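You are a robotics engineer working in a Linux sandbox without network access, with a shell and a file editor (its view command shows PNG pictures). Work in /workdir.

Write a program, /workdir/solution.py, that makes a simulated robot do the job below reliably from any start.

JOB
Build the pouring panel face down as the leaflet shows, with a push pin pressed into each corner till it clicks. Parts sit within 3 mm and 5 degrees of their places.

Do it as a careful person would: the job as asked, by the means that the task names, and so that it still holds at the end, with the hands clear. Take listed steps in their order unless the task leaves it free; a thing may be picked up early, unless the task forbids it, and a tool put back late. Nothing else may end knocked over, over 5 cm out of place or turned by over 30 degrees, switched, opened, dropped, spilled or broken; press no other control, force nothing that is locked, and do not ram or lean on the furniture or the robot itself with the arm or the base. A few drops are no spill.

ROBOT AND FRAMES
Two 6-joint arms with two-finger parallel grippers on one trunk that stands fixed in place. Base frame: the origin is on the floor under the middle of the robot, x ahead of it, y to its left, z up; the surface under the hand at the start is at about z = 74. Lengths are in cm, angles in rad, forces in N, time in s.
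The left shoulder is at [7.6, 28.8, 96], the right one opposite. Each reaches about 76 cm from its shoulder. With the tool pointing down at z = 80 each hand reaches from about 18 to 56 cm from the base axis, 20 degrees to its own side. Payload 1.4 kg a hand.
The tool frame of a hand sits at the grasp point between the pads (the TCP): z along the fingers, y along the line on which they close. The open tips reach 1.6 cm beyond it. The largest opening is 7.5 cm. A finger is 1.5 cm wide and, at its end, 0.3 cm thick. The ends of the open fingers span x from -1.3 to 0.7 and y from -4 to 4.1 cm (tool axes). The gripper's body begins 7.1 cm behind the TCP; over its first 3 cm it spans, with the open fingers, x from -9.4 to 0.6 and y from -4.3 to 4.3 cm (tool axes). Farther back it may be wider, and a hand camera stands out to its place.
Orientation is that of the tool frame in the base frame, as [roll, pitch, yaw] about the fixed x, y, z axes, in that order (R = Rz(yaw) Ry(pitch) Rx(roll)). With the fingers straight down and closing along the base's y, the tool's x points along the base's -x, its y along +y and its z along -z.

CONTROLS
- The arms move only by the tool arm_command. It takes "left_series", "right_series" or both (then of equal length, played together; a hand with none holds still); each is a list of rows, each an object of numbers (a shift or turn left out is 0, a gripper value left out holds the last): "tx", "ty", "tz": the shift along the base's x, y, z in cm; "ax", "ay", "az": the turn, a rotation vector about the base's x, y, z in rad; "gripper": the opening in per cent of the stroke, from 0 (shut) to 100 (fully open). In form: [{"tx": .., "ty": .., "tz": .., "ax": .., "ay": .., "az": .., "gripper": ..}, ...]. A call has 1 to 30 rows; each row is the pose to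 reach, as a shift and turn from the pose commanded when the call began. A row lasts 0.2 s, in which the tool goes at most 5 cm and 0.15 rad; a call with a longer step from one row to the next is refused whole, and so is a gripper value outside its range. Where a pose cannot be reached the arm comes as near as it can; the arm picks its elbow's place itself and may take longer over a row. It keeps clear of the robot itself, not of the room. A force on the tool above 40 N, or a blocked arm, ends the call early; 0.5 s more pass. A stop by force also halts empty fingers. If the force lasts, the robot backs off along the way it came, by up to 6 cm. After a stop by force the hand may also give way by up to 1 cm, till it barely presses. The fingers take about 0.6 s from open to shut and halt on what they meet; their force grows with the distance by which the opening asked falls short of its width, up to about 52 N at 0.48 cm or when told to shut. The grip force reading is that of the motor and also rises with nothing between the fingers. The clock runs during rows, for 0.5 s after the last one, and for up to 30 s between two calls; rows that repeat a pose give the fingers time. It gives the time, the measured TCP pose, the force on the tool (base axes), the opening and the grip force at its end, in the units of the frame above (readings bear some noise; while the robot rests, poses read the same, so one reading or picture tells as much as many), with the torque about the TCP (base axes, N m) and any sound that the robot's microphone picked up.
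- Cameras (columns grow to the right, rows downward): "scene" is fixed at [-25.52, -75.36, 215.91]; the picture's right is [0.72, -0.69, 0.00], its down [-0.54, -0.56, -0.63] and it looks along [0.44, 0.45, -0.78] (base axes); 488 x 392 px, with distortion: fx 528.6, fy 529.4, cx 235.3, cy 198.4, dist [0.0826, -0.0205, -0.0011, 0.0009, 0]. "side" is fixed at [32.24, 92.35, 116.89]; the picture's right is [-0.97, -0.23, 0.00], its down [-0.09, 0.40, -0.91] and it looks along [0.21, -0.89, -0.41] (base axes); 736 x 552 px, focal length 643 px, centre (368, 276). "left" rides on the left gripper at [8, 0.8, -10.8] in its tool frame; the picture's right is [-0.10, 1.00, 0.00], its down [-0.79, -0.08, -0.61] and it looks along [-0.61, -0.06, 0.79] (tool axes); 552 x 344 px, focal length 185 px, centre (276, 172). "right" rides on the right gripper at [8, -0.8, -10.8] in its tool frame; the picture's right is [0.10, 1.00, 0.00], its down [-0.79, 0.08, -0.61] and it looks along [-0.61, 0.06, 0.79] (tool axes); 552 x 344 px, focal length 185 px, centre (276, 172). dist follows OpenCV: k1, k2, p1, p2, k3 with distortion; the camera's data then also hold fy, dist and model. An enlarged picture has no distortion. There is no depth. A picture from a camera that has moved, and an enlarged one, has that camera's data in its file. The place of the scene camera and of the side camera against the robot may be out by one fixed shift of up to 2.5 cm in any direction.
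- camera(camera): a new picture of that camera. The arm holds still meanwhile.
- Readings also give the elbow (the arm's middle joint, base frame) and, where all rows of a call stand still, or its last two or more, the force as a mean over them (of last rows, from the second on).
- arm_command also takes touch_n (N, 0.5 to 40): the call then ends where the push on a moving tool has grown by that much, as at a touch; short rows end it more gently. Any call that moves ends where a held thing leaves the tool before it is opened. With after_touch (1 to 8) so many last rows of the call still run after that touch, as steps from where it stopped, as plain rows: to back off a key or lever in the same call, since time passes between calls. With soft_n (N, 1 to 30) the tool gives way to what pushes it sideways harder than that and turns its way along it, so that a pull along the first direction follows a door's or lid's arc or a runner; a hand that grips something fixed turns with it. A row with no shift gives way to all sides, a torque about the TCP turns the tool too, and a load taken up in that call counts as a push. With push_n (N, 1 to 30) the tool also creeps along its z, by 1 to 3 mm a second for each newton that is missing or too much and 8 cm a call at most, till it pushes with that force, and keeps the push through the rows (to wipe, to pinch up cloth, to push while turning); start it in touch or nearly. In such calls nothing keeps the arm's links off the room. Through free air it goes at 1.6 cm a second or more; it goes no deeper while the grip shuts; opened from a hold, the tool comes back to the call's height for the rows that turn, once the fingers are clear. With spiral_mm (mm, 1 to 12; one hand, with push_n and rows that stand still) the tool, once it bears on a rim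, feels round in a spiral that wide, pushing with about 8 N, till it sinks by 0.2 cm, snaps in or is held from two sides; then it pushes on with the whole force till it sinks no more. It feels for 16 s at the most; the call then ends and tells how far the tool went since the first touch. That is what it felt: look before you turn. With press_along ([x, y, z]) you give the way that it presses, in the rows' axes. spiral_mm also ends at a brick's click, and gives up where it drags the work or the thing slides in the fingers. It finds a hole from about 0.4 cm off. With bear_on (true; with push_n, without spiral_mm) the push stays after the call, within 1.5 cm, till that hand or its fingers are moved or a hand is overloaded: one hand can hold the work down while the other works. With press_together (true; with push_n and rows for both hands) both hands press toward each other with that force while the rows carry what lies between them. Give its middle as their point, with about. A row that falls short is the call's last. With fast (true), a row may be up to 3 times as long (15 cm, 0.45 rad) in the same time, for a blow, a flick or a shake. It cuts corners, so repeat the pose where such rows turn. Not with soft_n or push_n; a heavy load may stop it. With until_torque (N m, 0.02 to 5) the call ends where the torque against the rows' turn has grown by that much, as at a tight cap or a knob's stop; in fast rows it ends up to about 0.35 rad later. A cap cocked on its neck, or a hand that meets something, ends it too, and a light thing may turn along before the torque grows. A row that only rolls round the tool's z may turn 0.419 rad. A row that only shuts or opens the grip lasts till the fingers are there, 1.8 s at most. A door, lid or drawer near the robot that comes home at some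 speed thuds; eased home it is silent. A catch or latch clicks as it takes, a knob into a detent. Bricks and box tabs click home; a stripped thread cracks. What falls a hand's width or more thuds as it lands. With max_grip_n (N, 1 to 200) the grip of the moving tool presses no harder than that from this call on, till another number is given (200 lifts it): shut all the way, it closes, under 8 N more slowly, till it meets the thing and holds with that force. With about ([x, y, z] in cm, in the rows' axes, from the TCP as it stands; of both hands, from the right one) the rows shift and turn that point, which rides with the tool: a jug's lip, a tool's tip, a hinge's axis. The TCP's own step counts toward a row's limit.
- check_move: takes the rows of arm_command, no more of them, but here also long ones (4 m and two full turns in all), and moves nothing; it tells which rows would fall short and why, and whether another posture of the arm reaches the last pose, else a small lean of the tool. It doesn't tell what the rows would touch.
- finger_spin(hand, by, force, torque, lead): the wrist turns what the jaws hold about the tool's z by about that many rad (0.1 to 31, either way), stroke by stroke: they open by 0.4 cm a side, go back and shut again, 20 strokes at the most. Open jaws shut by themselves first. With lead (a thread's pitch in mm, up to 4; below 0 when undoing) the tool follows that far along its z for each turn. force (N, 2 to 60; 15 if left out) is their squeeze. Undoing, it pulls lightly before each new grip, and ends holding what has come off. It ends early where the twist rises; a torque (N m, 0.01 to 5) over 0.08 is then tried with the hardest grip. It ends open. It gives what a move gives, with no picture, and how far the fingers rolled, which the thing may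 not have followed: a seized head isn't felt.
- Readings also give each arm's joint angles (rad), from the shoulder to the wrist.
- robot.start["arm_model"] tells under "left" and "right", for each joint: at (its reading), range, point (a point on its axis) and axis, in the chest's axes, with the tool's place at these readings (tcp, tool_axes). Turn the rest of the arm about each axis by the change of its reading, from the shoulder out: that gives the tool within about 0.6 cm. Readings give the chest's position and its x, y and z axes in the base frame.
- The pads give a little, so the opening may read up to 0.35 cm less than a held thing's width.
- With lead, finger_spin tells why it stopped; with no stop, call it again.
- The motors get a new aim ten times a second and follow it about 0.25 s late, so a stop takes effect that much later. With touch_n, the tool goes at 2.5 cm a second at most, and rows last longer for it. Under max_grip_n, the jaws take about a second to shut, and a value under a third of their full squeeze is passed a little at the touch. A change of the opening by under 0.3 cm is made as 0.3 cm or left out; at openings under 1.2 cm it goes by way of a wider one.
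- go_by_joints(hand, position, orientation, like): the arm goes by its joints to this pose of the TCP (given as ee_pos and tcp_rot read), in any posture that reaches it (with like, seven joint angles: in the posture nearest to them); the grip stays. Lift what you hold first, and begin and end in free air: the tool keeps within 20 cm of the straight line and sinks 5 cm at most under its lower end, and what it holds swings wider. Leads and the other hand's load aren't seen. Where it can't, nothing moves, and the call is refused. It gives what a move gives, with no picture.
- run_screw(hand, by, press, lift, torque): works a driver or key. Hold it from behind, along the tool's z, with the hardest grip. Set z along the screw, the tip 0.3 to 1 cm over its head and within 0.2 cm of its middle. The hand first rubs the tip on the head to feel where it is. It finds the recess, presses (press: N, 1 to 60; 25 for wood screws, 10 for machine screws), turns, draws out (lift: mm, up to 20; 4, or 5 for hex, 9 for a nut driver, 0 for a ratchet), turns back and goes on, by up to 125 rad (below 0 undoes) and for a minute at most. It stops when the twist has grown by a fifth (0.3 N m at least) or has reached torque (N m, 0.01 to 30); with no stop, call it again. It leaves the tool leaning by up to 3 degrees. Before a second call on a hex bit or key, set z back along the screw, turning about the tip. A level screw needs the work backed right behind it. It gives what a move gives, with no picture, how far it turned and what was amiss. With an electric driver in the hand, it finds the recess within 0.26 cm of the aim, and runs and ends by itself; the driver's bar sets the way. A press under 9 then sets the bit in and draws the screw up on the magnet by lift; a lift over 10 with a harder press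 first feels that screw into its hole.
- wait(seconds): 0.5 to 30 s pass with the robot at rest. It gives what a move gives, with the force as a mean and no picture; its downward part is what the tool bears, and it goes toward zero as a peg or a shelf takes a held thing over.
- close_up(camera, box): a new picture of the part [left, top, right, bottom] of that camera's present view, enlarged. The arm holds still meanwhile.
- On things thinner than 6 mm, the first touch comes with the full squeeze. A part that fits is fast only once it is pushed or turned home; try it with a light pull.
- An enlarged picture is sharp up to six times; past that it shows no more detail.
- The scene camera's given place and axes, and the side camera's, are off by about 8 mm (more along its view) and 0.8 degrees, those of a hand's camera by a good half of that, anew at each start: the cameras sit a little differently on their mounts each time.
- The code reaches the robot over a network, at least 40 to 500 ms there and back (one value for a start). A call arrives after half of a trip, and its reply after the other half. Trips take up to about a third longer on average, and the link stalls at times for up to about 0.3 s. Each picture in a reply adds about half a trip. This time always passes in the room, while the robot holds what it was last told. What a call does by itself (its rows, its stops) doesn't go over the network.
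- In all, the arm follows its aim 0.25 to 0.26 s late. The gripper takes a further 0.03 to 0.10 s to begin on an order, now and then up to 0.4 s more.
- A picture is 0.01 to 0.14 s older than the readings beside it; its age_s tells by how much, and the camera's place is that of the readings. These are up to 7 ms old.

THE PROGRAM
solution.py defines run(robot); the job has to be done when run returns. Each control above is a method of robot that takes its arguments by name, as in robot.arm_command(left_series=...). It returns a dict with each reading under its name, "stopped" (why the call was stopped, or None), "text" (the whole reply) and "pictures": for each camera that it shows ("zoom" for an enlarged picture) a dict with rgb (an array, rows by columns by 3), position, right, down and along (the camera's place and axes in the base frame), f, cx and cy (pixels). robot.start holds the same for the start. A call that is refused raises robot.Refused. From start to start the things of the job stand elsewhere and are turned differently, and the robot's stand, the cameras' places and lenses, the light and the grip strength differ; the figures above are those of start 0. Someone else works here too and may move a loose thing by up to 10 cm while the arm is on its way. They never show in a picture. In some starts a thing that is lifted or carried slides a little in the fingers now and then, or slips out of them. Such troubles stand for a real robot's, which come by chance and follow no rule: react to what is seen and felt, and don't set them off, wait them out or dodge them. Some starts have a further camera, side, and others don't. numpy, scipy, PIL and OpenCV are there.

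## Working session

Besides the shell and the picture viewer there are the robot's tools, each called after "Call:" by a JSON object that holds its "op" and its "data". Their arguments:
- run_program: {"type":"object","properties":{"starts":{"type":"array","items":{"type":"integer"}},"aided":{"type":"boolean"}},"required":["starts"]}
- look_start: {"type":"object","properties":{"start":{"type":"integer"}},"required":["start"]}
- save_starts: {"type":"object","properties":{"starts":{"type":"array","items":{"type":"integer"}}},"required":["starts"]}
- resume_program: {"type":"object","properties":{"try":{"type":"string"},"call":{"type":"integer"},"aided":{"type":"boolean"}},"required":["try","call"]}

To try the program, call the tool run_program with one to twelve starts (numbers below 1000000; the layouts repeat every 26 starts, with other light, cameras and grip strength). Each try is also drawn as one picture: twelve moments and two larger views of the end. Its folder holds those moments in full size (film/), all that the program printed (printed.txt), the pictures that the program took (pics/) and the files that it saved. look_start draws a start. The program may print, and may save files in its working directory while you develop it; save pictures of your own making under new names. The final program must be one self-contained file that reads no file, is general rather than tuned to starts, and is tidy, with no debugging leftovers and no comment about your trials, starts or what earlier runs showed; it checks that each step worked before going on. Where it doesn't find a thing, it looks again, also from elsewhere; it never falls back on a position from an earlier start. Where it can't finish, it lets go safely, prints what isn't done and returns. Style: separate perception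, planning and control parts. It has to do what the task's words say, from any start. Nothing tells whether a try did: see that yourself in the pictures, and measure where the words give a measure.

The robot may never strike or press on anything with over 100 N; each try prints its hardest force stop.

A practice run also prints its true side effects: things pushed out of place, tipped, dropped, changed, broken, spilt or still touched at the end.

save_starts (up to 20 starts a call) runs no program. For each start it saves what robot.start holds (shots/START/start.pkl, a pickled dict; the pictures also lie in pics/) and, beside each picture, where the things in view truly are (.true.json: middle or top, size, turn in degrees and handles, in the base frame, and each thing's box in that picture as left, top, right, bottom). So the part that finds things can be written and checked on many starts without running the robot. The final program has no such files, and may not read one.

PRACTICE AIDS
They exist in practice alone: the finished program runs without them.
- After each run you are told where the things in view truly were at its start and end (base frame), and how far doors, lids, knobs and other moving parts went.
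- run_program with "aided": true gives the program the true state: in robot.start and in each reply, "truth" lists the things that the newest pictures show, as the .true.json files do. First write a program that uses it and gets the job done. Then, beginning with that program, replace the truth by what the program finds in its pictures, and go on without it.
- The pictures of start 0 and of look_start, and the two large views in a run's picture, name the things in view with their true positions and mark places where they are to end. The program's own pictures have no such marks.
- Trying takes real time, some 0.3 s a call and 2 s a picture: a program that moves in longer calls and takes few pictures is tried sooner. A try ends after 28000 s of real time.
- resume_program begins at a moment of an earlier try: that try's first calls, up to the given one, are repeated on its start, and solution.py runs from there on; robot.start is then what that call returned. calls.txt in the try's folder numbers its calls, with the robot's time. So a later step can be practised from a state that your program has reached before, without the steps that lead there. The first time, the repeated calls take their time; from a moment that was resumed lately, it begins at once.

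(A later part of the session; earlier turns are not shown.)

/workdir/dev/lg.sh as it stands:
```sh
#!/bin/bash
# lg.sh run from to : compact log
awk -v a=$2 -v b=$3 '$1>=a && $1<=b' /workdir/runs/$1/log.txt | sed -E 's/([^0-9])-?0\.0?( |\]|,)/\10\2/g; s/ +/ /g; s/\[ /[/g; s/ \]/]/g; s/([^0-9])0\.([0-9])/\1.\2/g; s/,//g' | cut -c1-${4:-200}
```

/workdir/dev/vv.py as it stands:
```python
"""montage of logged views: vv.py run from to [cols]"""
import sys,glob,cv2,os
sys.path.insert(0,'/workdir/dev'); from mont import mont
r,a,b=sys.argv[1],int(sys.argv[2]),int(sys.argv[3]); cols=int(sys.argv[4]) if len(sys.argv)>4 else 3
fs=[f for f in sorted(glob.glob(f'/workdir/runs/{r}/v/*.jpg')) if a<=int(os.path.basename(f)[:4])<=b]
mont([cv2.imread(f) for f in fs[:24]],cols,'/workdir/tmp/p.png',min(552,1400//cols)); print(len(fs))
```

```bash
cd /workdir; dev/lg.sh 044_start100 575 662 150; dev/lg.sh 044_start101 620 710 150
```

```text
 576 load .94/.94 all .88 gap 5.49 slip [0 -.01 .04 0 0 0] panel [-.07 -.1 -.14]
 585 load .95/.96 all .89 gap 5.49 slip [-.01 -.01 .04 0 0 0] panel [.02 -.02 .07]
 586 entry [[-.07 .04 .77]] joint 1 way [-.52 .21 -1.] aside [0 -0 0]
 591 plunged [[-.05 .05 .42]]
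 593 down [[-.02 .06 .4]]
 594 load .95/.96 all .89 gap 5.49 slip [-.01 -.01 .04 0 0 0] panel [-.03 .03 -.07]
 594 seen [[.04 .04 .5]]
 595 down [[.02 .02 .46]]
 596 load .95/.96 all .90 gap 5.49 slip [-.01 -.01 .04 0 0 0] panel [-.03 -.04 -.02]
 596 seen [[.04 .06 .51]]
 597 down [[.07 .03 .46]]
 598 load .93/.94 all .89 gap 5.49 slip [-.01 -.01 .04 0 0 0] panel [0 -.05 -.03]
 598 seen [[.04 .06 .51]]
 601 load .96/.97 all .91 gap 5.49 slip [-.01 -.01 .05 0 0 0] panel [.04 -.01 .15]
 605 entry [[-.02 -.03 .85]] joint 1 way [-.52 .21 -1.] aside [-.02 -.03 0]
 611 plunged [[-.04 .02 .5]]
 613 down [[-.04 -.01 .42]]
 614 load .94/.95 all .90 gap 5.49 slip [-.01 -.01 .05 0 0 0] panel [-.07 -.02 -.11]
 614 seen [[.04 .02 .54]]
 617 load .94/.72 all .90 gap 5.49 slip [-.01 -.01 .04 0 0 0] panel [.07 .06 .13]
 619 entry [[-.02 .05 .72]] joint 1 way [-.53 .21 -1.] aside [-.03 .06 0]
 624 plunged [[-.02 .08 .47]]
 626 down [[-.02 .08 .41]]
 627 load .94/.95 all .89 gap 5.49 slip [-.01 -.01 .05 0 0 0] panel [-.05 .01 -.13]
 627 seen [[.05 .08 .53]]
 632 load .95/.97 all .90 gap 5.49 slip [-.01 -.01 .05 0 0 0] panel [.05 -.04 .12]
 634 entry [[-.04 -.21 .82]] joint 1 way [-.52 .21 -1.] aside [0 -.16 0]
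 640 plunged [[-.1 -.21 .64]]
 644 load .94/.97 all .89 gap 5.49 slip [-.01 -.01 .05 0 0 0] panel [.02 .08 -.01]
 647 entry [[-.09 .12 .8]] joint 1 way [-.52 .21 -1.] aside [-.12 .04 0]
 652 plunged [[-.04 .18 .44]]
 654 down [[-.04 .12 .39]]
 655 load .94/.97 all .86 gap 5.49 slip [-.01 -.01 .05 0 0 0] panel [-.08 -.08 -.16]
 655 seen [[.06 .21 .52]]
 656 down [[.05 .19 .48]]
 657 load .95/.97 all .86 gap 5.49 slip [-.02 -.01 .05 0 0 0] panel [-.01 -.04 -.03]
 657 seen [[.06 .22 .52]]
 658 down [[.04 .17 .5]]
 659 load .95/.96 all .86 gap 5.49 slip [-.02 -.01 .05 0 0 0] panel [-.01 -.04 0]
 659 seen [[.05 .21 .5]]
 660 TROUBLE the corner block does not go on its dowel
 661 lay corner block left cost 4.3 from [40. 17. 82.] to [47. 6. 75.] relay True q [.53 .92 1.3 .67 1.57 -.05]
 622 load .94/.94 all .89 gap 5.48 slip [0 0 .01 0 0 0] panel [-.03 -.01 -.08]
 631 load .94/.94 all .86 gap 5.48 slip [0 0 0 -0 -0 -0] panel [-.04 -.01 .05]
 632 entry [[-.05 0 .77]] joint 1 way [-.45 .31 -1.] aside [0 -0 0]
 637 plunged [[-.1 .09 .39]]
 639 down [[-.04 .09 .34]]
 640 load .95/.96 all .87 gap 5.48 slip [0 0 0 -0 -0 -0] panel [-.04 -.03 -.13]
 640 seen [[.01 .12 .5]]
 641 down [[-.01 .09 .45]]
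 642 load .95/.95 all .87 gap 5.48 slip [0 0 0 -0 -0 -0] panel [-.04 -.05 -.03]
 642 seen [[.01 .12 .51]]
 643 down [[.03 .11 .45]]
 644 load .96/.96 all .88 gap 5.48 slip [0 0 0 -0 -0 -0] panel [.04 -.01 -.02]
 644 seen [[.01 .12 .49]]
 647 load .94/.94 all .86 gap 5.48 slip [0 0 -0 -0 -0 -0] panel [0 -.03 .2]
 650 entry [[-.11 -.05 .69]] joint 1 way [-.45 .31 -1.] aside [-.01 -.06 0]
 655 plunged [[-.12 -.16 .62]]
 659 load .96/.96 all .89 gap 5.48 slip [0 0 -0 -0 -0 -0] panel [.02 .09 .06]
 660 entry [[-.06 .12 .61]] joint 1 way [-.45 .31 -1.] aside [.06 .12 0]
 665 plunged [[-.08 .17 .39]]
 667 down [[-.05 .18 .31]]
 668 load .88/.88 all .81 gap 5.48 slip [0 0 -0 -0 -0 -0] panel [.02 .08 -.2]
 668 seen [[.05 .2 .52]]
 669 down [[.06 .18 .48]]
 670 load .90/.90 all .81 gap 5.48 slip [.01 0 0 0 0 0] panel [0 -.04 -.05]
 670 seen [[.06 .22 .55]]
 675 load .93/.93 all .85 gap 5.48 slip [0 0 -0 -0 -0 -0] panel [.01 -.14 .22]
 688 entry [[.03 -.1 .79]] joint 1 way [-.45 .31 -1.] aside [.09 -.17 0]
 693 plunged [[.05 .06 .66]]
 696 load .97/.97 all .89 gap 5.48 slip [0 0 -0 -0 0 -0] panel [-.03 .07 .04]
 697 entry [[-.09 -.06 .7]] joint 1 way [-.45 .31 -1.] aside [-.1 -.1 0]
 702 plunged [[-.07 -.02 .4]]
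 704 down [[-.06 -.05 .34]]
 705 load .93/.93 all .87 gap 5.48 slip [0 0 -0 -0 0 -0] panel [-.04 -.02 -.14]
 705 seen [[-.01 -.03 .51]]
 706 down [[-.01 -.03 .46]]
 707 load .93/.93 all .83 gap 5.48 slip [0 0 -0 -0 0 -0] panel [.04 -.02 -.1]
 707 seen [[.06 .07 .55]]
 708 TROUBLE the corner block does not go on its dowel
 709 lay corner block left cost 4.3 from [38. 12. 82.] to [45. 1. 75.] relay True q [.58 .99 1.14 .93 1.67 1.5]
```

```bash
cd /workdir && cp -r src tmp/src_v9 && wc -l src/*.py && awk 'length>120{print FILENAME": "FNR}' src/*.py; python3 dev/vv.py 044_start100 594 660
```

```text
   141 src/a_base.py
   411 src/b_shapes.py
   295 src/c_fit.py
   291 src/d_find.py
   162 src/e_kinematics.py
   536 src/f_plan.py
   201 src/g_control.py
   191 src/h_survey.py
   328 src/i_skills.py
   184 src/j_job.py
  2740 total
src/f_plan.py: 153
src/h_survey.py: 166
src/i_skills.py: 54
src/i_skills.py: 91
src/i_skills.py: 114
src/i_skills.py: 248
src/i_skills.py: 277
src/i_skills.py: 278
src/i_skills.py: 305
src/j_job.py: 83
src/j_job.py: 90
src/j_job.py: 111
src/j_job.py: 134
12
```

```bash
cd /workdir && cat src/i_skills.py
```

```text
# Heights above its seat: at which a part meets its dowel, below which it is on it, and at which it comes to rest.
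Heights = collections.namedtuple('Heights', 'entry on rest')
HEIGHTS = {LONG_BAR: Heights(DOWEL_HEIGHT, 1.2, 0.0), SHORT_BAR: Heights(DOWEL_HEIGHT - BAR_HEIGHT / 2, 0.8, 0.0),
           BLOCK: Heights(BLOCK_PLATE, 0.46, 0.0), PIN: Heights(NEEDLE, 1.06, 0.85)}
PANEL_DOUBT = spread(0.3, 0.012, 0.15, 0.004)


def mating_points(shape):
    """The points of a part that have to meet the dowels."""
    if shape is PIN:
        return np.array([[0, 0, -NEEDLE]])
    return np.array([middle for middle, *_ in shape.rings[1::2]])


class Worker:
    """The things that a hand can do with a part; each raises Trouble where it doesn't come off."""

    def __init__(self, robot):
        self.robot, self.scene = robot, robot.scene

    def hover(self, hand, tool, gap=None):
        self.robot.use(hand)
        self.robot.go(hand, hand.arm.motors_for(backed(tool, HOVER)), gap)

    def lose(self, part):
        self.scene.forget(part)
        raise Trouble(f'a {part.shape.name} is not where it was')

    def doubt(self, part):
        """A part that is not seen on its seat gets a second look before it counts as lost."""
        if part is self.scene.doubted:
            self.lose(part)
        self.scene.doubted = part
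        raise Trouble(f'a {part.shape.name} is not to be seen on its seat')

    def check_panel(self, fit, *ignored):
        if fit.support(*(thing for thing in self.scene.assembly() if thing not in ignored))[0] < 0.42:
            self.scene.panel_lost = True
            raise Trouble('the panel is not where it was')

    def check_blocks(self, fit):
        """A block sits on so little of its dowel that a touch can take it off again."""
        DEBUG('audit', self.scene, fit)
        for block in filter(fit.misses, self.scene.mounted(BLOCK)):
            self.doubt(block)

    def measure_panel(self, hand, doubt, slack):
        scene = self.scene
        view = hand.look(scene.panel.corners())
        fit = align([view], scene.things, {scene.panel: doubt}, slack, scene.assembly())
        DEBUG('view', view, scene.assembly(), scene.things, f'panel {fit.support()[0]:.2f}')
        DEBUG('log', f'  panel {fit.support()[0]:.2f} at {scene.panel.pose[:3, 3]} {np.degrees(yaw_of(scene.panel.pose)):.1f}')
        self.check_panel(fit)

    def confirm(self, hand, part, turns=(0,)):
        """Measures a lying part anew, trying it also turned by these angles."""
        around = (-16, -8, 0, 8, 16) if part.shape is PIN and len(turns) > 1 else (0,)
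        groups = [[Body(part.shape, swung(part.pose, part.middle, (turn + more) * DEG)) for more in around]
                  for turn in turns]
        view = hand.look(part.corners(), margin=1.5)
        body, score = best_match(view, self.scene.without(part), groups, 1.2)
        DEBUG('log', f'  confirm {score:.2f} moved {step_between(part.pose, body.pose).round(2)}')
        if score < LIKELY - 0.1:
            self.lose(part)
        part.pose = body.pose

    def fit_load(self, hand, views, free, guesses=()):
        """Fits the held part as it was gripped, as otherwise guessed, and as if it had slid; keeps the best fit."""
        part, pads = hand.load, hand.pose @ make_pose(at=UP)
        fitted = [part] + self.scene.assembly() * bool(free)
        firm = (0.12, 0.12, 0.1), (0.006, 0.001, 0.015)
        if part.shape is PIN:
            firm = ((0.15, 0.15, 0.15), (0.1, 0.05, 0.1)) if guesses else ((0.08, 0.08, 0.08), (0.04, 0.03, 0.04))
        slid = (0.6, 0.15, 0.6), (0.04, 0.25, 0.04)
        before, results = {thing: thing.pose for thing in free}, []
        for local, doubt in [(local, firm) for local in (hand.gripped, *guesses)] + [(hand.gripped, slid)]:
            part.local = local
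            for thing, pose in before.items():
                thing.pose = pose
            fit = align(views, self.scene.things, free | {part: spread_in(pads, *doubt, part.pose)},
                        2.0 if doubt is slid else 0.8, fitted)
            deeper = (part.middle - carry(hand.pose @ local, part.shape.middle)) @ views[0].camera.pose[:3, 2]
            score = fit.support(part)[0] - (0.1 + 0.15 * abs(deeper) * (part.shape is PIN)) * (doubt is slid)
            results.append((score, doubt, fit, [thing.pose for thing in fit.things]))
        _, doubt, fit, poses = max(results, key=lambda result: result[0])
        for thing, pose in zip(fit.things, poses):
            thing.pose = pose
        DEBUG('view', views[0], fitted, self.scene.things, f'load {fit.support(part)[0]:.2f} {fit.support()[0]:.2f}')
        DEBUG('log', f'  load {"/".join(f"{r[2].support(part)[0]:.2f}" for r in results)} all {fit.support()[0]:.2f} gap {hand.gap} slip {step_between(hand.gripped, part.local).round(2)} ' + ''.join(f'panel {step_between(p, t.pose)[:3].round(2)}' for t, p in before.items()))
        if free:
            self.check_panel(fit)
            self.check_blocks(fit)
        if fit.support(part)[0] < 0.35:
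            part.local = hand.gripped
            hand.plan_to_lay_down()
            raise Trouble(f'the {part.shape.name} is not to be seen in the fingers')
        if guesses or doubt is slid:
            hand.gripped = part.local

    def check_load(self, hand, guesses=()):
        self.fit_load(hand, [hand.look(hand.load.corners(), margin=2.0)], {}, guesses)

    def close_on(self, move, take):
        """Goes down to a pose from just above it, and grips there."""
        hand, name = move.hand, move.part.shape.name
        hand.slide(backed(take, 2.2))
        hand.settle(backed(take, 2.2), within=0.25, depth=0.4)
        if hand.creep(take) > 0.6:
            raise Trouble(f'the fingers do not get down to the {name}')
        hand.settle(take, within=0.15, tries=5, depth=0.12)
        hand.grip(0)
        DEBUG('log', f'  grip {hand.gap} of {move.grasp.width:.1f} miss {hand.miss(take, hand.TIPS)[0].round(2)} z {take[:3, 2].round(2)} y {take[:3, 1].round(2)}')
        if not -0.7 < hand.gap - move.grasp.width < 0.5:
            hand.grip(move.grasp.opening)
            raise Trouble(f'the fingers have not got the {name}')

    def draw_panel(self, move):
        """Takes hold of a bar on the panel, and by it slides the panel to a new pose."""
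        hand, panel = move.hand, self.scene.panel
        grip = inverse(panel.pose) @ move.take
        self.hover(hand, move.take, move.grasp.opening)
        self.measure_panel(hand, PANEL_DOUBT, 1.5)
        self.close_on(move, panel.pose @ grip)
        before = hand.pose
        hand.creep(move.put @ grip)
        hand.settle(move.put @ grip, within=0.5, tries=8, depth=1.0)
        hand.relax()
        moved = hand.pose @ inverse(before) @ panel.pose
        panel.pose = flat_pose(*moved[:2, 3], PANEL_Z, yaw_of(moved))
        hand.grip(move.grasp.opening)
        hand.withdraw()
        self.measure_panel(hand, spread(0.7, 0.04, 0.15, 0.004), 2.5)

    def pick(self, move):
        hand, part = move.hand, move.part
        grasp = inverse(part.pose) @ move.take
        self.hover(hand, move.take, move.grasp.opening)
        self.confirm(hand, part, {PIN: (0, 180), BLOCK: (0, 90, 180, 270)}.get(part.shape, (0,)))
        change = step_between(move.take, part.pose @ grasp)
        if norm(change[:3]) > 1.0 or norm(change[3:]) > 0.15:
            return
        hand.slide(backed(part.pose @ grasp, 2.6))
        self.confirm(hand, part)
        take = part.pose @ grasp
        self.close_on(move, take)
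        squared = Body(part.shape, take @ inverse(move.grasp.pose))
        below = (part.middle - squared.middle) * UP
        across = (hand.miss(take, UP) - below) @ take[:3, 1] * take[:3, 1]
        as_lain = inverse(hand.pose) @ shifted(rolled(part.pose, squared.pose[:3, 1]), across)
        part.pose = shifted(squared.pose, below + across)
        hand.hold(part, move.grasp)
        hand.withdraw()
        self.check_load(hand, [as_lain if part.shape is PIN else part.local])

    def rake(self, stroke):
        """Draws a part along with the free end of the bar in the hand; the part has to be found anew afterwards."""
        hand, bar = stroke.move.hand, stroke.move.part
        self.hover(hand, raised(stroke.start, 1.0) @ inverse(bar.local))
        self.check_load(hand)
        tool = stroke.start @ inverse(bar.local)
        ends = carry(bar.local, mating_points(bar.shape))
        end = ends[[norm(ends).argmax()]]
        hand.slide(raised(tool, 2.5))
        hand.creep(tool, end)
        DEBUG('stage', hand, stroke, 'touch')
        hand.creep(shifted(tool, stroke.shift), end)
        DEBUG('stage', hand, stroke, 'drawn')
        hand.slide(shifted(tool, stroke.shift - unit(stroke.shift) + 0.5 * UP))
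        hand.withdraw()
        stroke.part.pose = shifted(stroke.part.pose, stroke.shift - RUN_UP * unit(stroke.shift))
        self.scene.forget(stroke.part)

    def lay_down(self, move):
        hand, part = move.hand, move.part
        self.hover(hand, move.put @ inverse(part.local))
        with contextlib.suppress(Trouble):
            self.check_load(hand)
        tool = move.put @ inverse(part.local)
        hand.slide(backed(tool, 1.0))
        hand.creep(tool)
        hand.relax()
        hand.release(move.grasp.opening)
        hand.withdraw()
        part.pose = move.put
        if move.grasp.tilt is not None:
            self.scene.forget(part)

    def seat_views(self, hand, part, seat, wide=True):
        """A close picture of a part and its nearer dowel and, for a bar or if wide, one of the whole panel."""
        panel, marks = self.scene.panel, mating_points(part.shape)
        mark = marks[norm(carry(part.pose, marks) - hand.camera().pose[:3, 3]).argmin()]
        small = part.shape in (PIN, BLOCK)
        near = carry(part.pose, mark), carry(panel.pose @ seat, mark), part.corners() if small else hand.pose[:3, 3]
        view = hand.look(np.vstack(near), margin=2.0)
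        return [view, hand.look(panel.corners(), view.camera)] if wide or not small else [view]

    def offset(self, part, seat):
        """How far a part's mating points and its middle are from their places."""
        points = np.vstack([mating_points(part.shape), part.shape.middle])
        return carry(inverse(self.scene.panel.pose) @ part.pose, points) - carry(seat, points)

    def mount(self, move):
        """Lines a part up over its dowels by eye and lowers it; a block is first let down inside its corner."""
        hand, part, seat, panel = move.hand, move.part, move.seat, self.scene.panel
        entry, on, rest = HEIGHTS[part.shape]
        ready = entry + (0.4 if part.shape is BLOCK else 0.7)

        def at(height, aside=0.0):
            return panel.pose @ shifted(seat, height * UP + aside) @ inverse(part.local), carry(part.local, marks)

        def sight(wide=False):
            self.fit_load(hand, self.seat_views(hand, part, seat, wide), {panel: PANEL_DOUBT})

        def goes_on(aside):
            for _ in range(3):
                if self.offset(part, seat)[:-1, 2].min() > entry + 0.03:
                    return False
                hand.creep(*at(rest - 0.2, aside))
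                DEBUG('log', f'  down {self.offset(part, seat)[:-1].round(2).tolist()}')
                sight()
                off = self.offset(part, seat)[:-1]
                DEBUG('log', f'  seen {off.round(2).tolist()}')
                if norm(off[:, :2]).max() > 0.25 or off[:, 2].max() < on:
                    return norm(off[:, :2]).max() <= 0.25
            return False

        def line_up(height, aside):
            hand.slide(at(height, aside)[0])
            hand.settle(*at(height, aside), within=0.2, tries=3, depth=0.25)
            sight()

        marks, drift = mating_points(part.shape), np.zeros(3)
        self.hover(hand, at(0)[0])
        sight(wide=True)
        if part.shape is BLOCK:
            inward = -0.3 * np.sign(seat[:3, 3]) * (1, 1, 0)
            line_up(BLOCK_HEIGHT, inward)
            hand.creep(*at(ready, inward))
        for attempt in range(5):
            aside = 0.1 * rot_z(2.4 * attempt)[0] * (attempt > 1) - drift
            line_up(ready, aside)
            turn, way = hand.arm.steepest(*at(entry))
            lead = (0.3 * UP + 0.3 * way) @ panel.pose[:3, :3] * (part.shape is not BLOCK)
            hand.creep(*at(entry + 0.3, aside - lead))
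            hand.settle(*at(entry + 0.3, aside - lead), way=way)
            DEBUG('log', f'  entry {(self.offset(part, seat)[:-1] + lead).round(2).tolist()} joint {np.abs(turn).argmax()} way {way.round(2)} aside {aside.round(2)}')
            hand.plunge(turn, *at(entry - 0.3))
            DEBUG('log', f'  plunged {self.offset(part, seat)[:-1].round(2).tolist()}')
            if goes_on(aside):
                break
            off = self.offset(part, seat)[:-1]
            drift = np.clip(drift + 0.5 * off.mean(0) * (1, 1, 0), -0.2, 0.2)
            hand.withdraw(max(ready - off[:, 2].min(), 0.4))
        else:
            hand.plan_to_lay_down()
            raise Trouble(f'the {part.shape.name} does not go on its dowel')
        hand.relax()
        hand.release(move.grasp.opening)
        hand.withdraw()
        self.inspect(hand, part, seat, rest)

    def inspect(self, hand, part, seat, height):
        """Checks that a part sits at about that height above its seat, and measures it; else finds how it lies."""
        panel, things = self.scene.panel, self.scene.things
        part.ride_on(panel)
        part.local = raised(seat, height)
        views = self.seat_views(hand, part, seat)
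        seated = lying(0.1, 0.01)
        if part.shape is PIN:
            seated = spread_in(part.pose @ make_pose(at=-NEEDLE * UP), (0.04, 0.04, 0.3), (0.08, 0.08, 0.01), part.pose)
        for doubt, slack in ((seated, 0.8), (spread(0.3, 0.1, 0.6), 2.0)):
            part.local = raised(seat, height)
            fit = align(views, things, {panel: PANEL_DOUBT, part: doubt}, slack, self.scene.assembly())
            off = self.offset(part, seat)[:-1]
            DEBUG('view', views[0], self.scene.assembly(), things, f'inspect {fit.support(part)[0]:.2f} {fit.support()[0]:.2f}')
            DEBUG('log', f'  inspect {fit.support(part)[0]:.2f} all {fit.support()[0]:.2f} off {off.round(2).tolist()} tilt {part.local[:2, 2].round(2)}')
            if fit.support(part)[0] > 0.5:
                break
        else:
            part.local = raised(seat, height)
            self.check_panel(fit, part)
            self.doubt(part)
        DEBUG('audit', self.scene, fit)
        aside, above = (0.5, NEEDLE + 0.3) if part.shape is PIN else (0.25, 0.3)
        if norm(off[:, :2]).max() > aside or off[:, 2].max() > above:
            part.ride_on(None)
            raise Trouble(f'a {part.shape.name} does not sit right')
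        part.local = raised(seat, height)
        return off[:, 2].max()

    def review(self, part):
        """Looks at a part on its seat again, from close by and from elsewhere."""
        merits = {hand: lookouts.close_sight(part) for hand, lookouts in self.robot.lookouts.items()}
        hand = max(merits, key=lambda hand: merits[hand].max())
        self.robot.visit(hand, merits[hand])
        self.inspect(hand, part, part.local, 0.0)

    def press(self, pin, hand, tool):
        """Takes a standing pin by its head from above and pushes it home; between pushes it is left to right itself."""
        panel, rest = self.scene.panel, HEIGHTS[PIN].rest
        seat = raised(pin.local, -rest)
        grasp = inverse(pin.pose) @ tool
        DEBUG('log', f'  {hand.name} q {hand.arm.motors_for(tool).round(2)} lean {np.degrees(angle_between(tool[:3, 2], -UP)):.0f}')
        self.hover(hand, tool, 4.0)
        self.inspect(hand, pin, seat, rest)
        home = panel.pose @ seat @ grasp
        hand.slide(raised(home, rest + 2.8))
        hand.settle(raised(home, rest + 2.8), within=0.2, depth=0.4)
        if hand.creep(raised(home, rest)) > 0.6:
            raise Trouble('the fingers do not get down to the pin')
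        for attempt in range(5):
            aside = 0.15 * rot_z(2.1 * attempt)[0] * (attempt > 1)
            hand.settle(shifted(home, aside + UP * (0.6 if attempt else rest)), np.array([PRESS_POINT]))
            hand.grip(0)
            DEBUG('log', f'  grip {hand.gap} {hand.miss(home, PRESS_POINT).round(2)}')
            if abs(hand.gap - PIN_WIDTH) > 0.4:
                hand.grip(4.0)
                raise Trouble('the fingers have not got the pin to press it')
            snapped = hand.push_down(shifted(home, aside), PRESS_POINT, PRESS_FORCE if attempt else 8.0)
            hand.grip(4.0)
            if snapped:
                break
        hand.withdraw()
        if self.inspect(hand, pin, seat, 0.0 if snapped else rest) > 0.2 and not snapped:
            raise Trouble('a pin does not click')
        pin.local = seat
```

View /workdir/tmp/p.png

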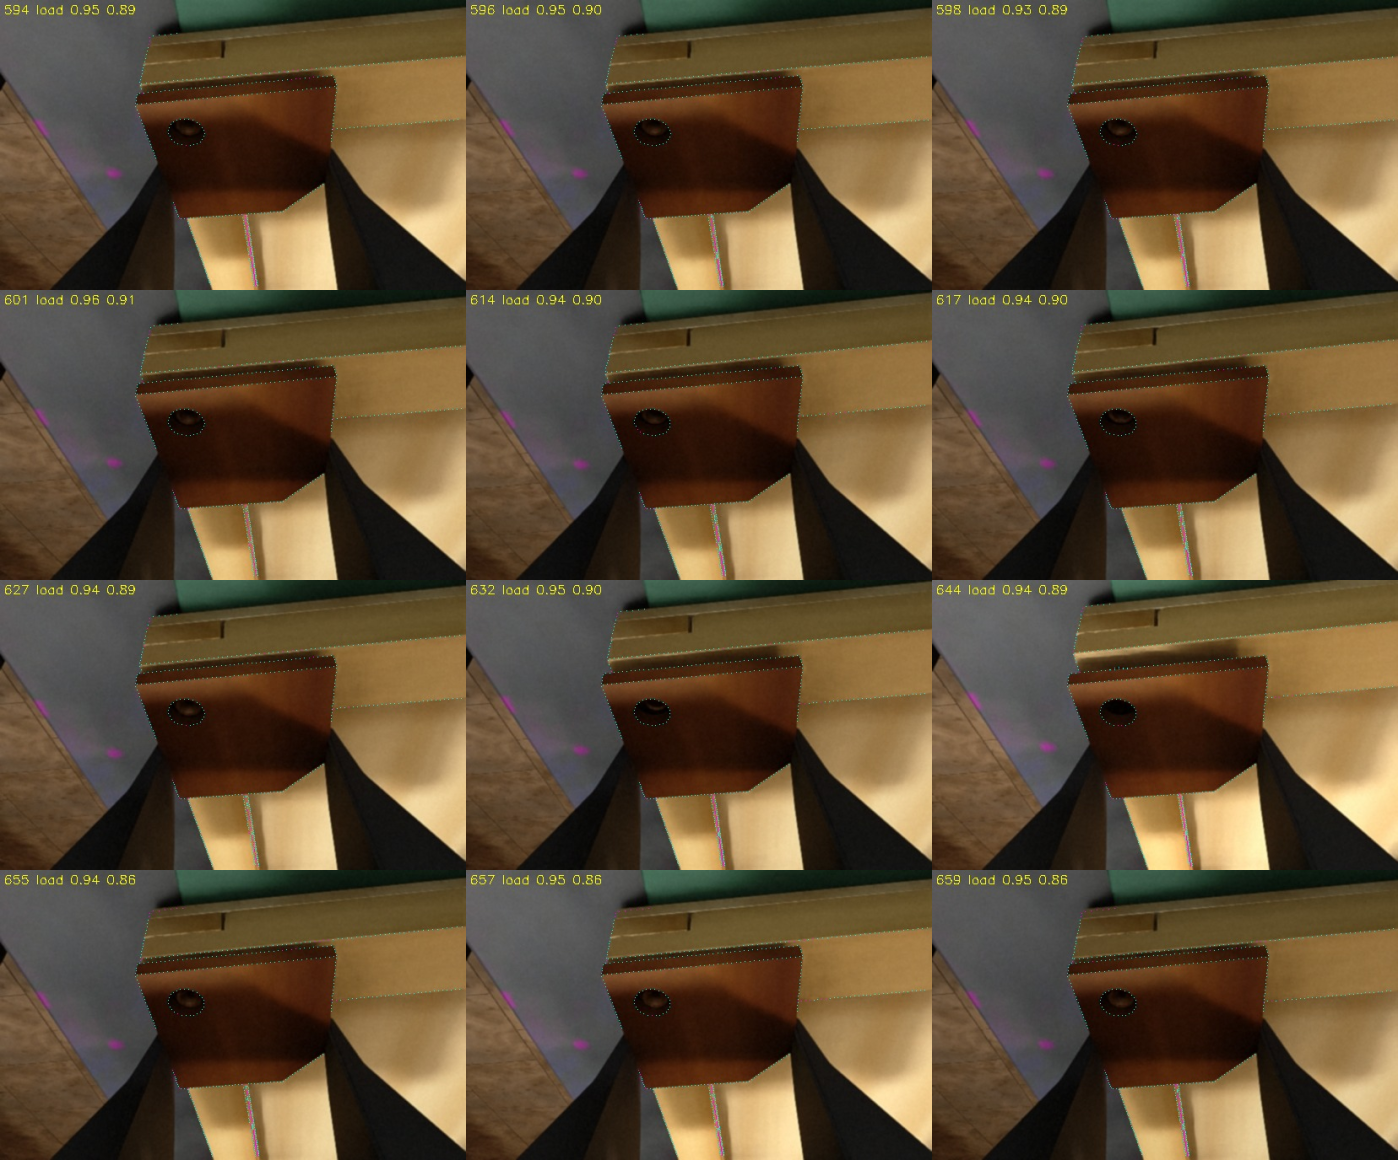

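```bash
cd /workdir && cat src/g_control.py; dev/lg.sh 044_start100 580 680 170
```

```text
# ================================================================== control

class Hand:
    """Moves one arm and its fingers, and takes pictures with its camera."""

    ROW_KEYS = ('tx', 'ty', 'tz', 'ax', 'ay', 'az')
    TIPS = np.array([(0.1, -1, FINGER_TIP), (0.1, 1, FINGER_TIP)])
    TOUCH = 3.2         # an upward force that the joints' friction does not account for
    LAG_LIMIT = 11.3    # with its aim farther off than this, the arm counts as blocked

    def __init__(self, robot, name):
        self.robot, self.name = robot, name
        self.arm = Arm(name, robot.start)
        self.q = self.aim = self.goal = self.arm.solve(read_pose(robot.start, name))
        self.play = 0.0
        self.gain = 1.0
        self.load = self.gripped = None     # the part in the fingers, and its pose there when it last moved
        self.grasp = None                   # how that part was meant to be taken
        self.heard = ''
        self.stopped = False
        self.note(robot.start)
        picture = robot.start['pictures'][name]
        self.lens = dict(picture, rgb=np.zeros_like(picture['rgb']))

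    def listen(self, reply):
        self.heard += str(reply.get('heard') or '')
        return reply

    def note(self, reply):
        q = self.arm.solve(read_pose(reply, self.name), least_bend=0.0)
        self.play = float(np.clip(self.play + (q[0] - self.q[0]) / self.arm.errors[PLAY], -1, 1))
        self.q, self.reply = q, self.listen(reply)
        self.gap = reply[self.name + '_finger_gap']
        self.pose = self.arm.tool(q, self.play)

    def send(self, aims, gap=None, **options):
        """Plays one row for each set of joint angles."""
        for begin in range(0, len(aims), 30):
            chunk = np.array(aims[begin:begin + 30])
            steps = step_between(self.arm.frames(self.aim)[-1], self.arm.frames(chunk)[-1])
            rows = [dict(zip(self.ROW_KEYS, map(float, step))) for step in steps]
            if gap is not None:
                rows[0]['gripper'] = float(np.clip(100 * gap / FULL_GAP, 0, 100))
            self.note(self.robot.arm_command(**{self.name + '_series': rows}, **options))
            self.aim = chunk[-1]
            if self.reply['stopped'] or 'out of reach' in self.reply['text']:
                self.aim, self.goal, self.stopped = self.q, self.q, True
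                raise Trouble(f'the {self.name} arm was stopped: {self.reply["stopped"] or "out of reach"}')

    def follow(self, path, pace=1.0, rest=2, keep_trim=False, **options):
        """Runs along joint angles, easing in and out. The trim is what the aim needs beyond the goal."""
        trim = (self.aim - self.goal) * keep_trim
        corners = np.vstack([self.aim, np.array(path) + trim])
        fine = np.vstack([np.linspace(a, b, 12, endpoint=False) for a, b in zip(corners, corners[1:])] + [corners[-1]])
        poses = self.arm.frames(fine)[-1]
        steps = step_between(poses[:-1], poses[1:])
        turns = np.maximum(norm(steps[:, 3:]), np.abs(np.diff(fine, axis=0)).max(1))
        effort = np.maximum(norm(steps[:, :3]) / 4, turns / 0.12)
        done = np.r_[0, np.cumsum(effort / pace + 1e-9)]
        count = int(done[-1]) + 1 + 2 * (done[-1] > 1.5)
        speed = np.minimum(np.minimum(np.arange(count), np.arange(count)[::-1]) + 1, 3)
        times = np.r_[np.cumsum(speed) / speed.sum(), np.ones(rest)] * done[-1]
        self.goal = np.array(path[-1])
        self.send(np.array([np.interp(times, done, joint) for joint in fine.T]).T, **options)

    def travel(self, path, **options):
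        """Follows a path through free air, and makes sure that it has got there."""
        for _ in range(3):
            self.follow(path, **options)
            if np.abs(self.q - self.goal).max() < 0.035:
                return
            self.aim, path = self.q, path[-1:]
        raise Trouble(f'the {self.name} arm does not get where it should')

    def slide(self, pose, pace=0.4, keep_trim=True, **options):
        """Takes the tool straight to a pose."""
        start = self.arm.tool(self.goal)
        step = step_between(start, pose)
        count = int(max(norm(step[:3]), norm(step[3:]) * 10)) + 1
        poses = np.array([nudged(start, step * (k + 1) / count) for k in range(count)])
        self.follow(self.arm.bounded(self.arm.motors_for(poses)), pace, keep_trim=keep_trim, **options)

    def miss(self, pose, points):
        """Where points of the tool frame are, less where they would be at pose."""
        return carry(self.pose, points) - carry(pose, points)

    def edge_to(self, pose):
        """A short move that also makes up for some of what the joints' friction has held back."""
        error = self.goal - self.q
        error[0] += self.play * self.arm.errors[PLAY]
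        old, self.goal = self.goal, self.arm.bounded(self.arm.motors_for(pose))
        self.send([self.aim + self.goal - old + np.clip(0.6 * error, -0.015, 0.015)] * 2)

    def settle(self, pose, points=TIPS, within=0.08, tries=12, way=-UP, depth=0.2):
        """Edges toward a pose till the points are that near their places, across the way down and in depth."""
        for _ in range(tries):
            miss = self.miss(pose, points)
            if norm(miss + miss[:, 2:] * way).max() < within and np.abs(miss[:, 2]).max() < depth:
                break
            self.edge_to(pose)

    def plunge(self, turn, pose, points):
        """Lowers points to their height at pose by one joint, while friction keeps the other joints still."""
        depth = self.miss(pose, points)[:, 2].mean()
        self.goal = self.goal + depth * turn
        for _ in range(int(depth / 0.3) + 4):
            self.send([self.aim + 0.3 * turn])
            if self.miss(pose, points)[:, 2].mean() < 0.05:
                break

    def creep(self, pose, points=TIPS):
        """Goes down to a pose in short steps, till something holds the points up; tells how much too high they end."""
        start = self.arm.tool(self.goal)
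        way = step_between(start, pose)
        count, done = int(norm(way[:3]) / 0.33) + 1, 1
        for _ in range(count + 6):
            goal = nudged(start, way * done / count)
            self.edge_to(goal)
            behind = self.miss(goal, points)[:, 2].max() > 0.5
            done += not behind
            if done > count or (behind and self.reply[self.name + '_force'][2] > self.TOUCH):
                break
        return self.miss(pose, points)[:, 2].max()

    def push_down(self, pose, point, most):
        """Presses a point of the tool down with a growing force, till it snaps; tells whether it did.

        Far from the shoulder the arm gives way too much for a plumb push, so there it also pushes a little outward.
        """
        q = self.arm.motors_for(pose)
        outward = unit((pose[:3, 3] - self.arm.root) * (1, 1, 0))
        self.heard = ''
        for force in np.linspace(0, most, int(most / 4) + 1)[1:]:
            lags = (self.arm.lag_for(q, force * (slant * outward - UP), point) for slant in np.linspace(0, 0.35, 15))
            lag = next((lag for lag in lags if norm(lag @ self.arm.slope(q, point)) < self.LAG_LIMIT), None)
            if lag is None:
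                break
            self.follow([q + lag], pace=0.3, rest=3)
            DEBUG('log', f'   push {force:.0f} {self.miss(pose, point).round(2)} {self.reply[self.name + "_force"]}')
            if 'snap' in self.heard or self.miss(pose, point)[2] < -1.8:
                break
        self.follow([q], pace=0.4)
        return 'snap' in self.heard

    def relax(self):
        """Stops pressing on whatever is touched."""
        self.follow([self.q], pace=0.3)

    def withdraw(self, by=HOVER):
        """Goes straight up with a load or shut fingers, and along the pads with open ones."""
        self.goal = self.q
        self.slide((raised if self.load or self.gap < 1 else backed)(self.pose, by), pace=0.5, keep_trim=False)

    def resync(self):
        """After a stop the robot's aim is not known exactly, so it is set anew, in free air."""
        pose = self.arm.frames(self.q)[-1]
        self.aim = self.goal = self.q
        self.note(self.robot.go_by_joints(
            hand=self.name, position=pose[:3, 3].tolist(), like=np.insert(self.q, 2, 0).tolist(),
            orientation=Rotation.from_matrix(pose[:3, :3]).as_euler('xyz').tolist()))
        self.stopped = False

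    def grip(self, gap):
        self.send([self.aim] * 4, gap=gap)

    def hold(self, part, grasp):
        self.load, self.grasp = part, grasp
        part.ride_on(self)
        self.gripped = part.local

    def plan_to_lay_down(self):
        """Notes that the part is not to be mounted as it is held."""
        self.grasp = self.grasp._replace(final=False)

    def release(self, gap):
        part, self.load = self.load, None
        part.ride_on(None)
        self.grip(gap)

    def camera(self):
        mount = self.arm.mount()
        return Camera(self.pose @ mount, [(hand_shape(round(self.gap + 0.1, 1), self.arm.side), inverse(mount))])

    def in_view(self, camera):
        return camera.bodies() + [self.load] * (self.load is not None)

    def look(self, points=None, camera=None, margin=1.0):
        """A picture; with points, enlarged to the part of the view that holds them and a margin."""
        camera = camera or self.camera()
        if points is None:
            return View(self.listen(self.robot.camera(camera=self.name))['pictures'][self.name], camera, self.gain)
        whole = View(self.lens, camera)
        pixels, depth = whole.project(np.atleast_2d(points))
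        pixels = np.clip(pixels, 0, whole.size)
        low, high = pixels.min(0), pixels.max(0)
        share = np.clip(((high - low + 2 * margin * whole.focal / max(depth.min(), 8)) / whole.size).max(), 1 / 6, 1)
        corner = np.clip((low + high - share * whole.size) / 2, 0, (1 - share) * whole.size)
        box = [int(v) for v in (*corner, *(corner + share * whole.size))]
        return View(self.listen(self.robot.close_up(camera=self.name, box=box))['pictures']['zoom'], camera, self.gain)
 585 load .95/.96 all .89 gap 5.49 slip [-.01 -.01 .04 0 0 0] panel [.02 -.02 .07]
 586 entry [[-.07 .04 .77]] joint 1 way [-.52 .21 -1.] aside [0 -0 0]
 591 plunged [[-.05 .05 .42]]
 593 down [[-.02 .06 .4]]
 594 load .95/.96 all .89 gap 5.49 slip [-.01 -.01 .04 0 0 0] panel [-.03 .03 -.07]
 594 seen [[.04 .04 .5]]
 595 down [[.02 .02 .46]]
 596 load .95/.96 all .90 gap 5.49 slip [-.01 -.01 .04 0 0 0] panel [-.03 -.04 -.02]
 596 seen [[.04 .06 .51]]
 597 down [[.07 .03 .46]]
 598 load .93/.94 all .89 gap 5.49 slip [-.01 -.01 .04 0 0 0] panel [0 -.05 -.03]
 598 seen [[.04 .06 .51]]
 601 load .96/.97 all .91 gap 5.49 slip [-.01 -.01 .05 0 0 0] panel [.04 -.01 .15]
 605 entry [[-.02 -.03 .85]] joint 1 way [-.52 .21 -1.] aside [-.02 -.03 0]
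 611 plunged [[-.04 .02 .5]]
 613 down [[-.04 -.01 .42]]
 614 load .94/.95 all .90 gap 5.49 slip [-.01 -.01 .05 0 0 0] panel [-.07 -.02 -.11]
 614 seen [[.04 .02 .54]]
 617 load .94/.72 all .90 gap 5.49 slip [-.01 -.01 .04 0 0 0] panel [.07 .06 .13]
 619 entry [[-.02 .05 .72]] joint 1 way [-.53 .21 -1.] aside [-.03 .06 0]
 624 plunged [[-.02 .08 .47]]
 626 down [[-.02 .08 .41]]
 627 load .94/.95 all .89 gap 5.49 slip [-.01 -.01 .05 0 0 0] panel [-.05 .01 -.13]
 627 seen [[.05 .08 .53]]
 632 load .95/.97 all .90 gap 5.49 slip [-.01 -.01 .05 0 0 0] panel [.05 -.04 .12]
 634 entry [[-.04 -.21 .82]] joint 1 way [-.52 .21 -1.] aside [0 -.16 0]
 640 plunged [[-.1 -.21 .64]]
 644 load .94/.97 all .89 gap 5.49 slip [-.01 -.01 .05 0 0 0] panel [.02 .08 -.01]
 647 entry [[-.09 .12 .8]] joint 1 way [-.52 .21 -1.] aside [-.12 .04 0]
 652 plunged [[-.04 .18 .44]]
 654 down [[-.04 .12 .39]]
 655 load .94/.97 all .86 gap 5.49 slip [-.01 -.01 .05 0 0 0] panel [-.08 -.08 -.16]
 655 seen [[.06 .21 .52]]
 656 down [[.05 .19 .48]]
 657 load .95/.97 all .86 gap 5.49 slip [-.02 -.01 .05 0 0 0] panel [-.01 -.04 -.03]
 657 seen [[.06 .22 .52]]
 658 down [[.04 .17 .5]]
 659 load .95/.96 all .86 gap 5.49 slip [-.02 -.01 .05 0 0 0] panel [-.01 -.04 0]
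 659 seen [[.05 .21 .5]]
 660 TROUBLE the corner block does not go on its dowel
 661 lay corner block left cost 4.3 from [40. 17. 82.] to [47. 6. 75.] relay True q [.53 .92 1.3 .67 1.57 -.05]
 663 load .95/.96 all .95 gap 5.49 slip [-.01 -.01 .04 0 0 0] 
 671 pick corner block left cost 1.7 from [47. 6. 76.] to [41. 16. 75.] relay False q [.35 .7 1.68 .69 1.61 .32]
 673 confirm 1.15 moved [-.08 .24 -.02 0 0 0]
 675 confirm 1.16 moved [.02 0 -.02 0 0 0]
```

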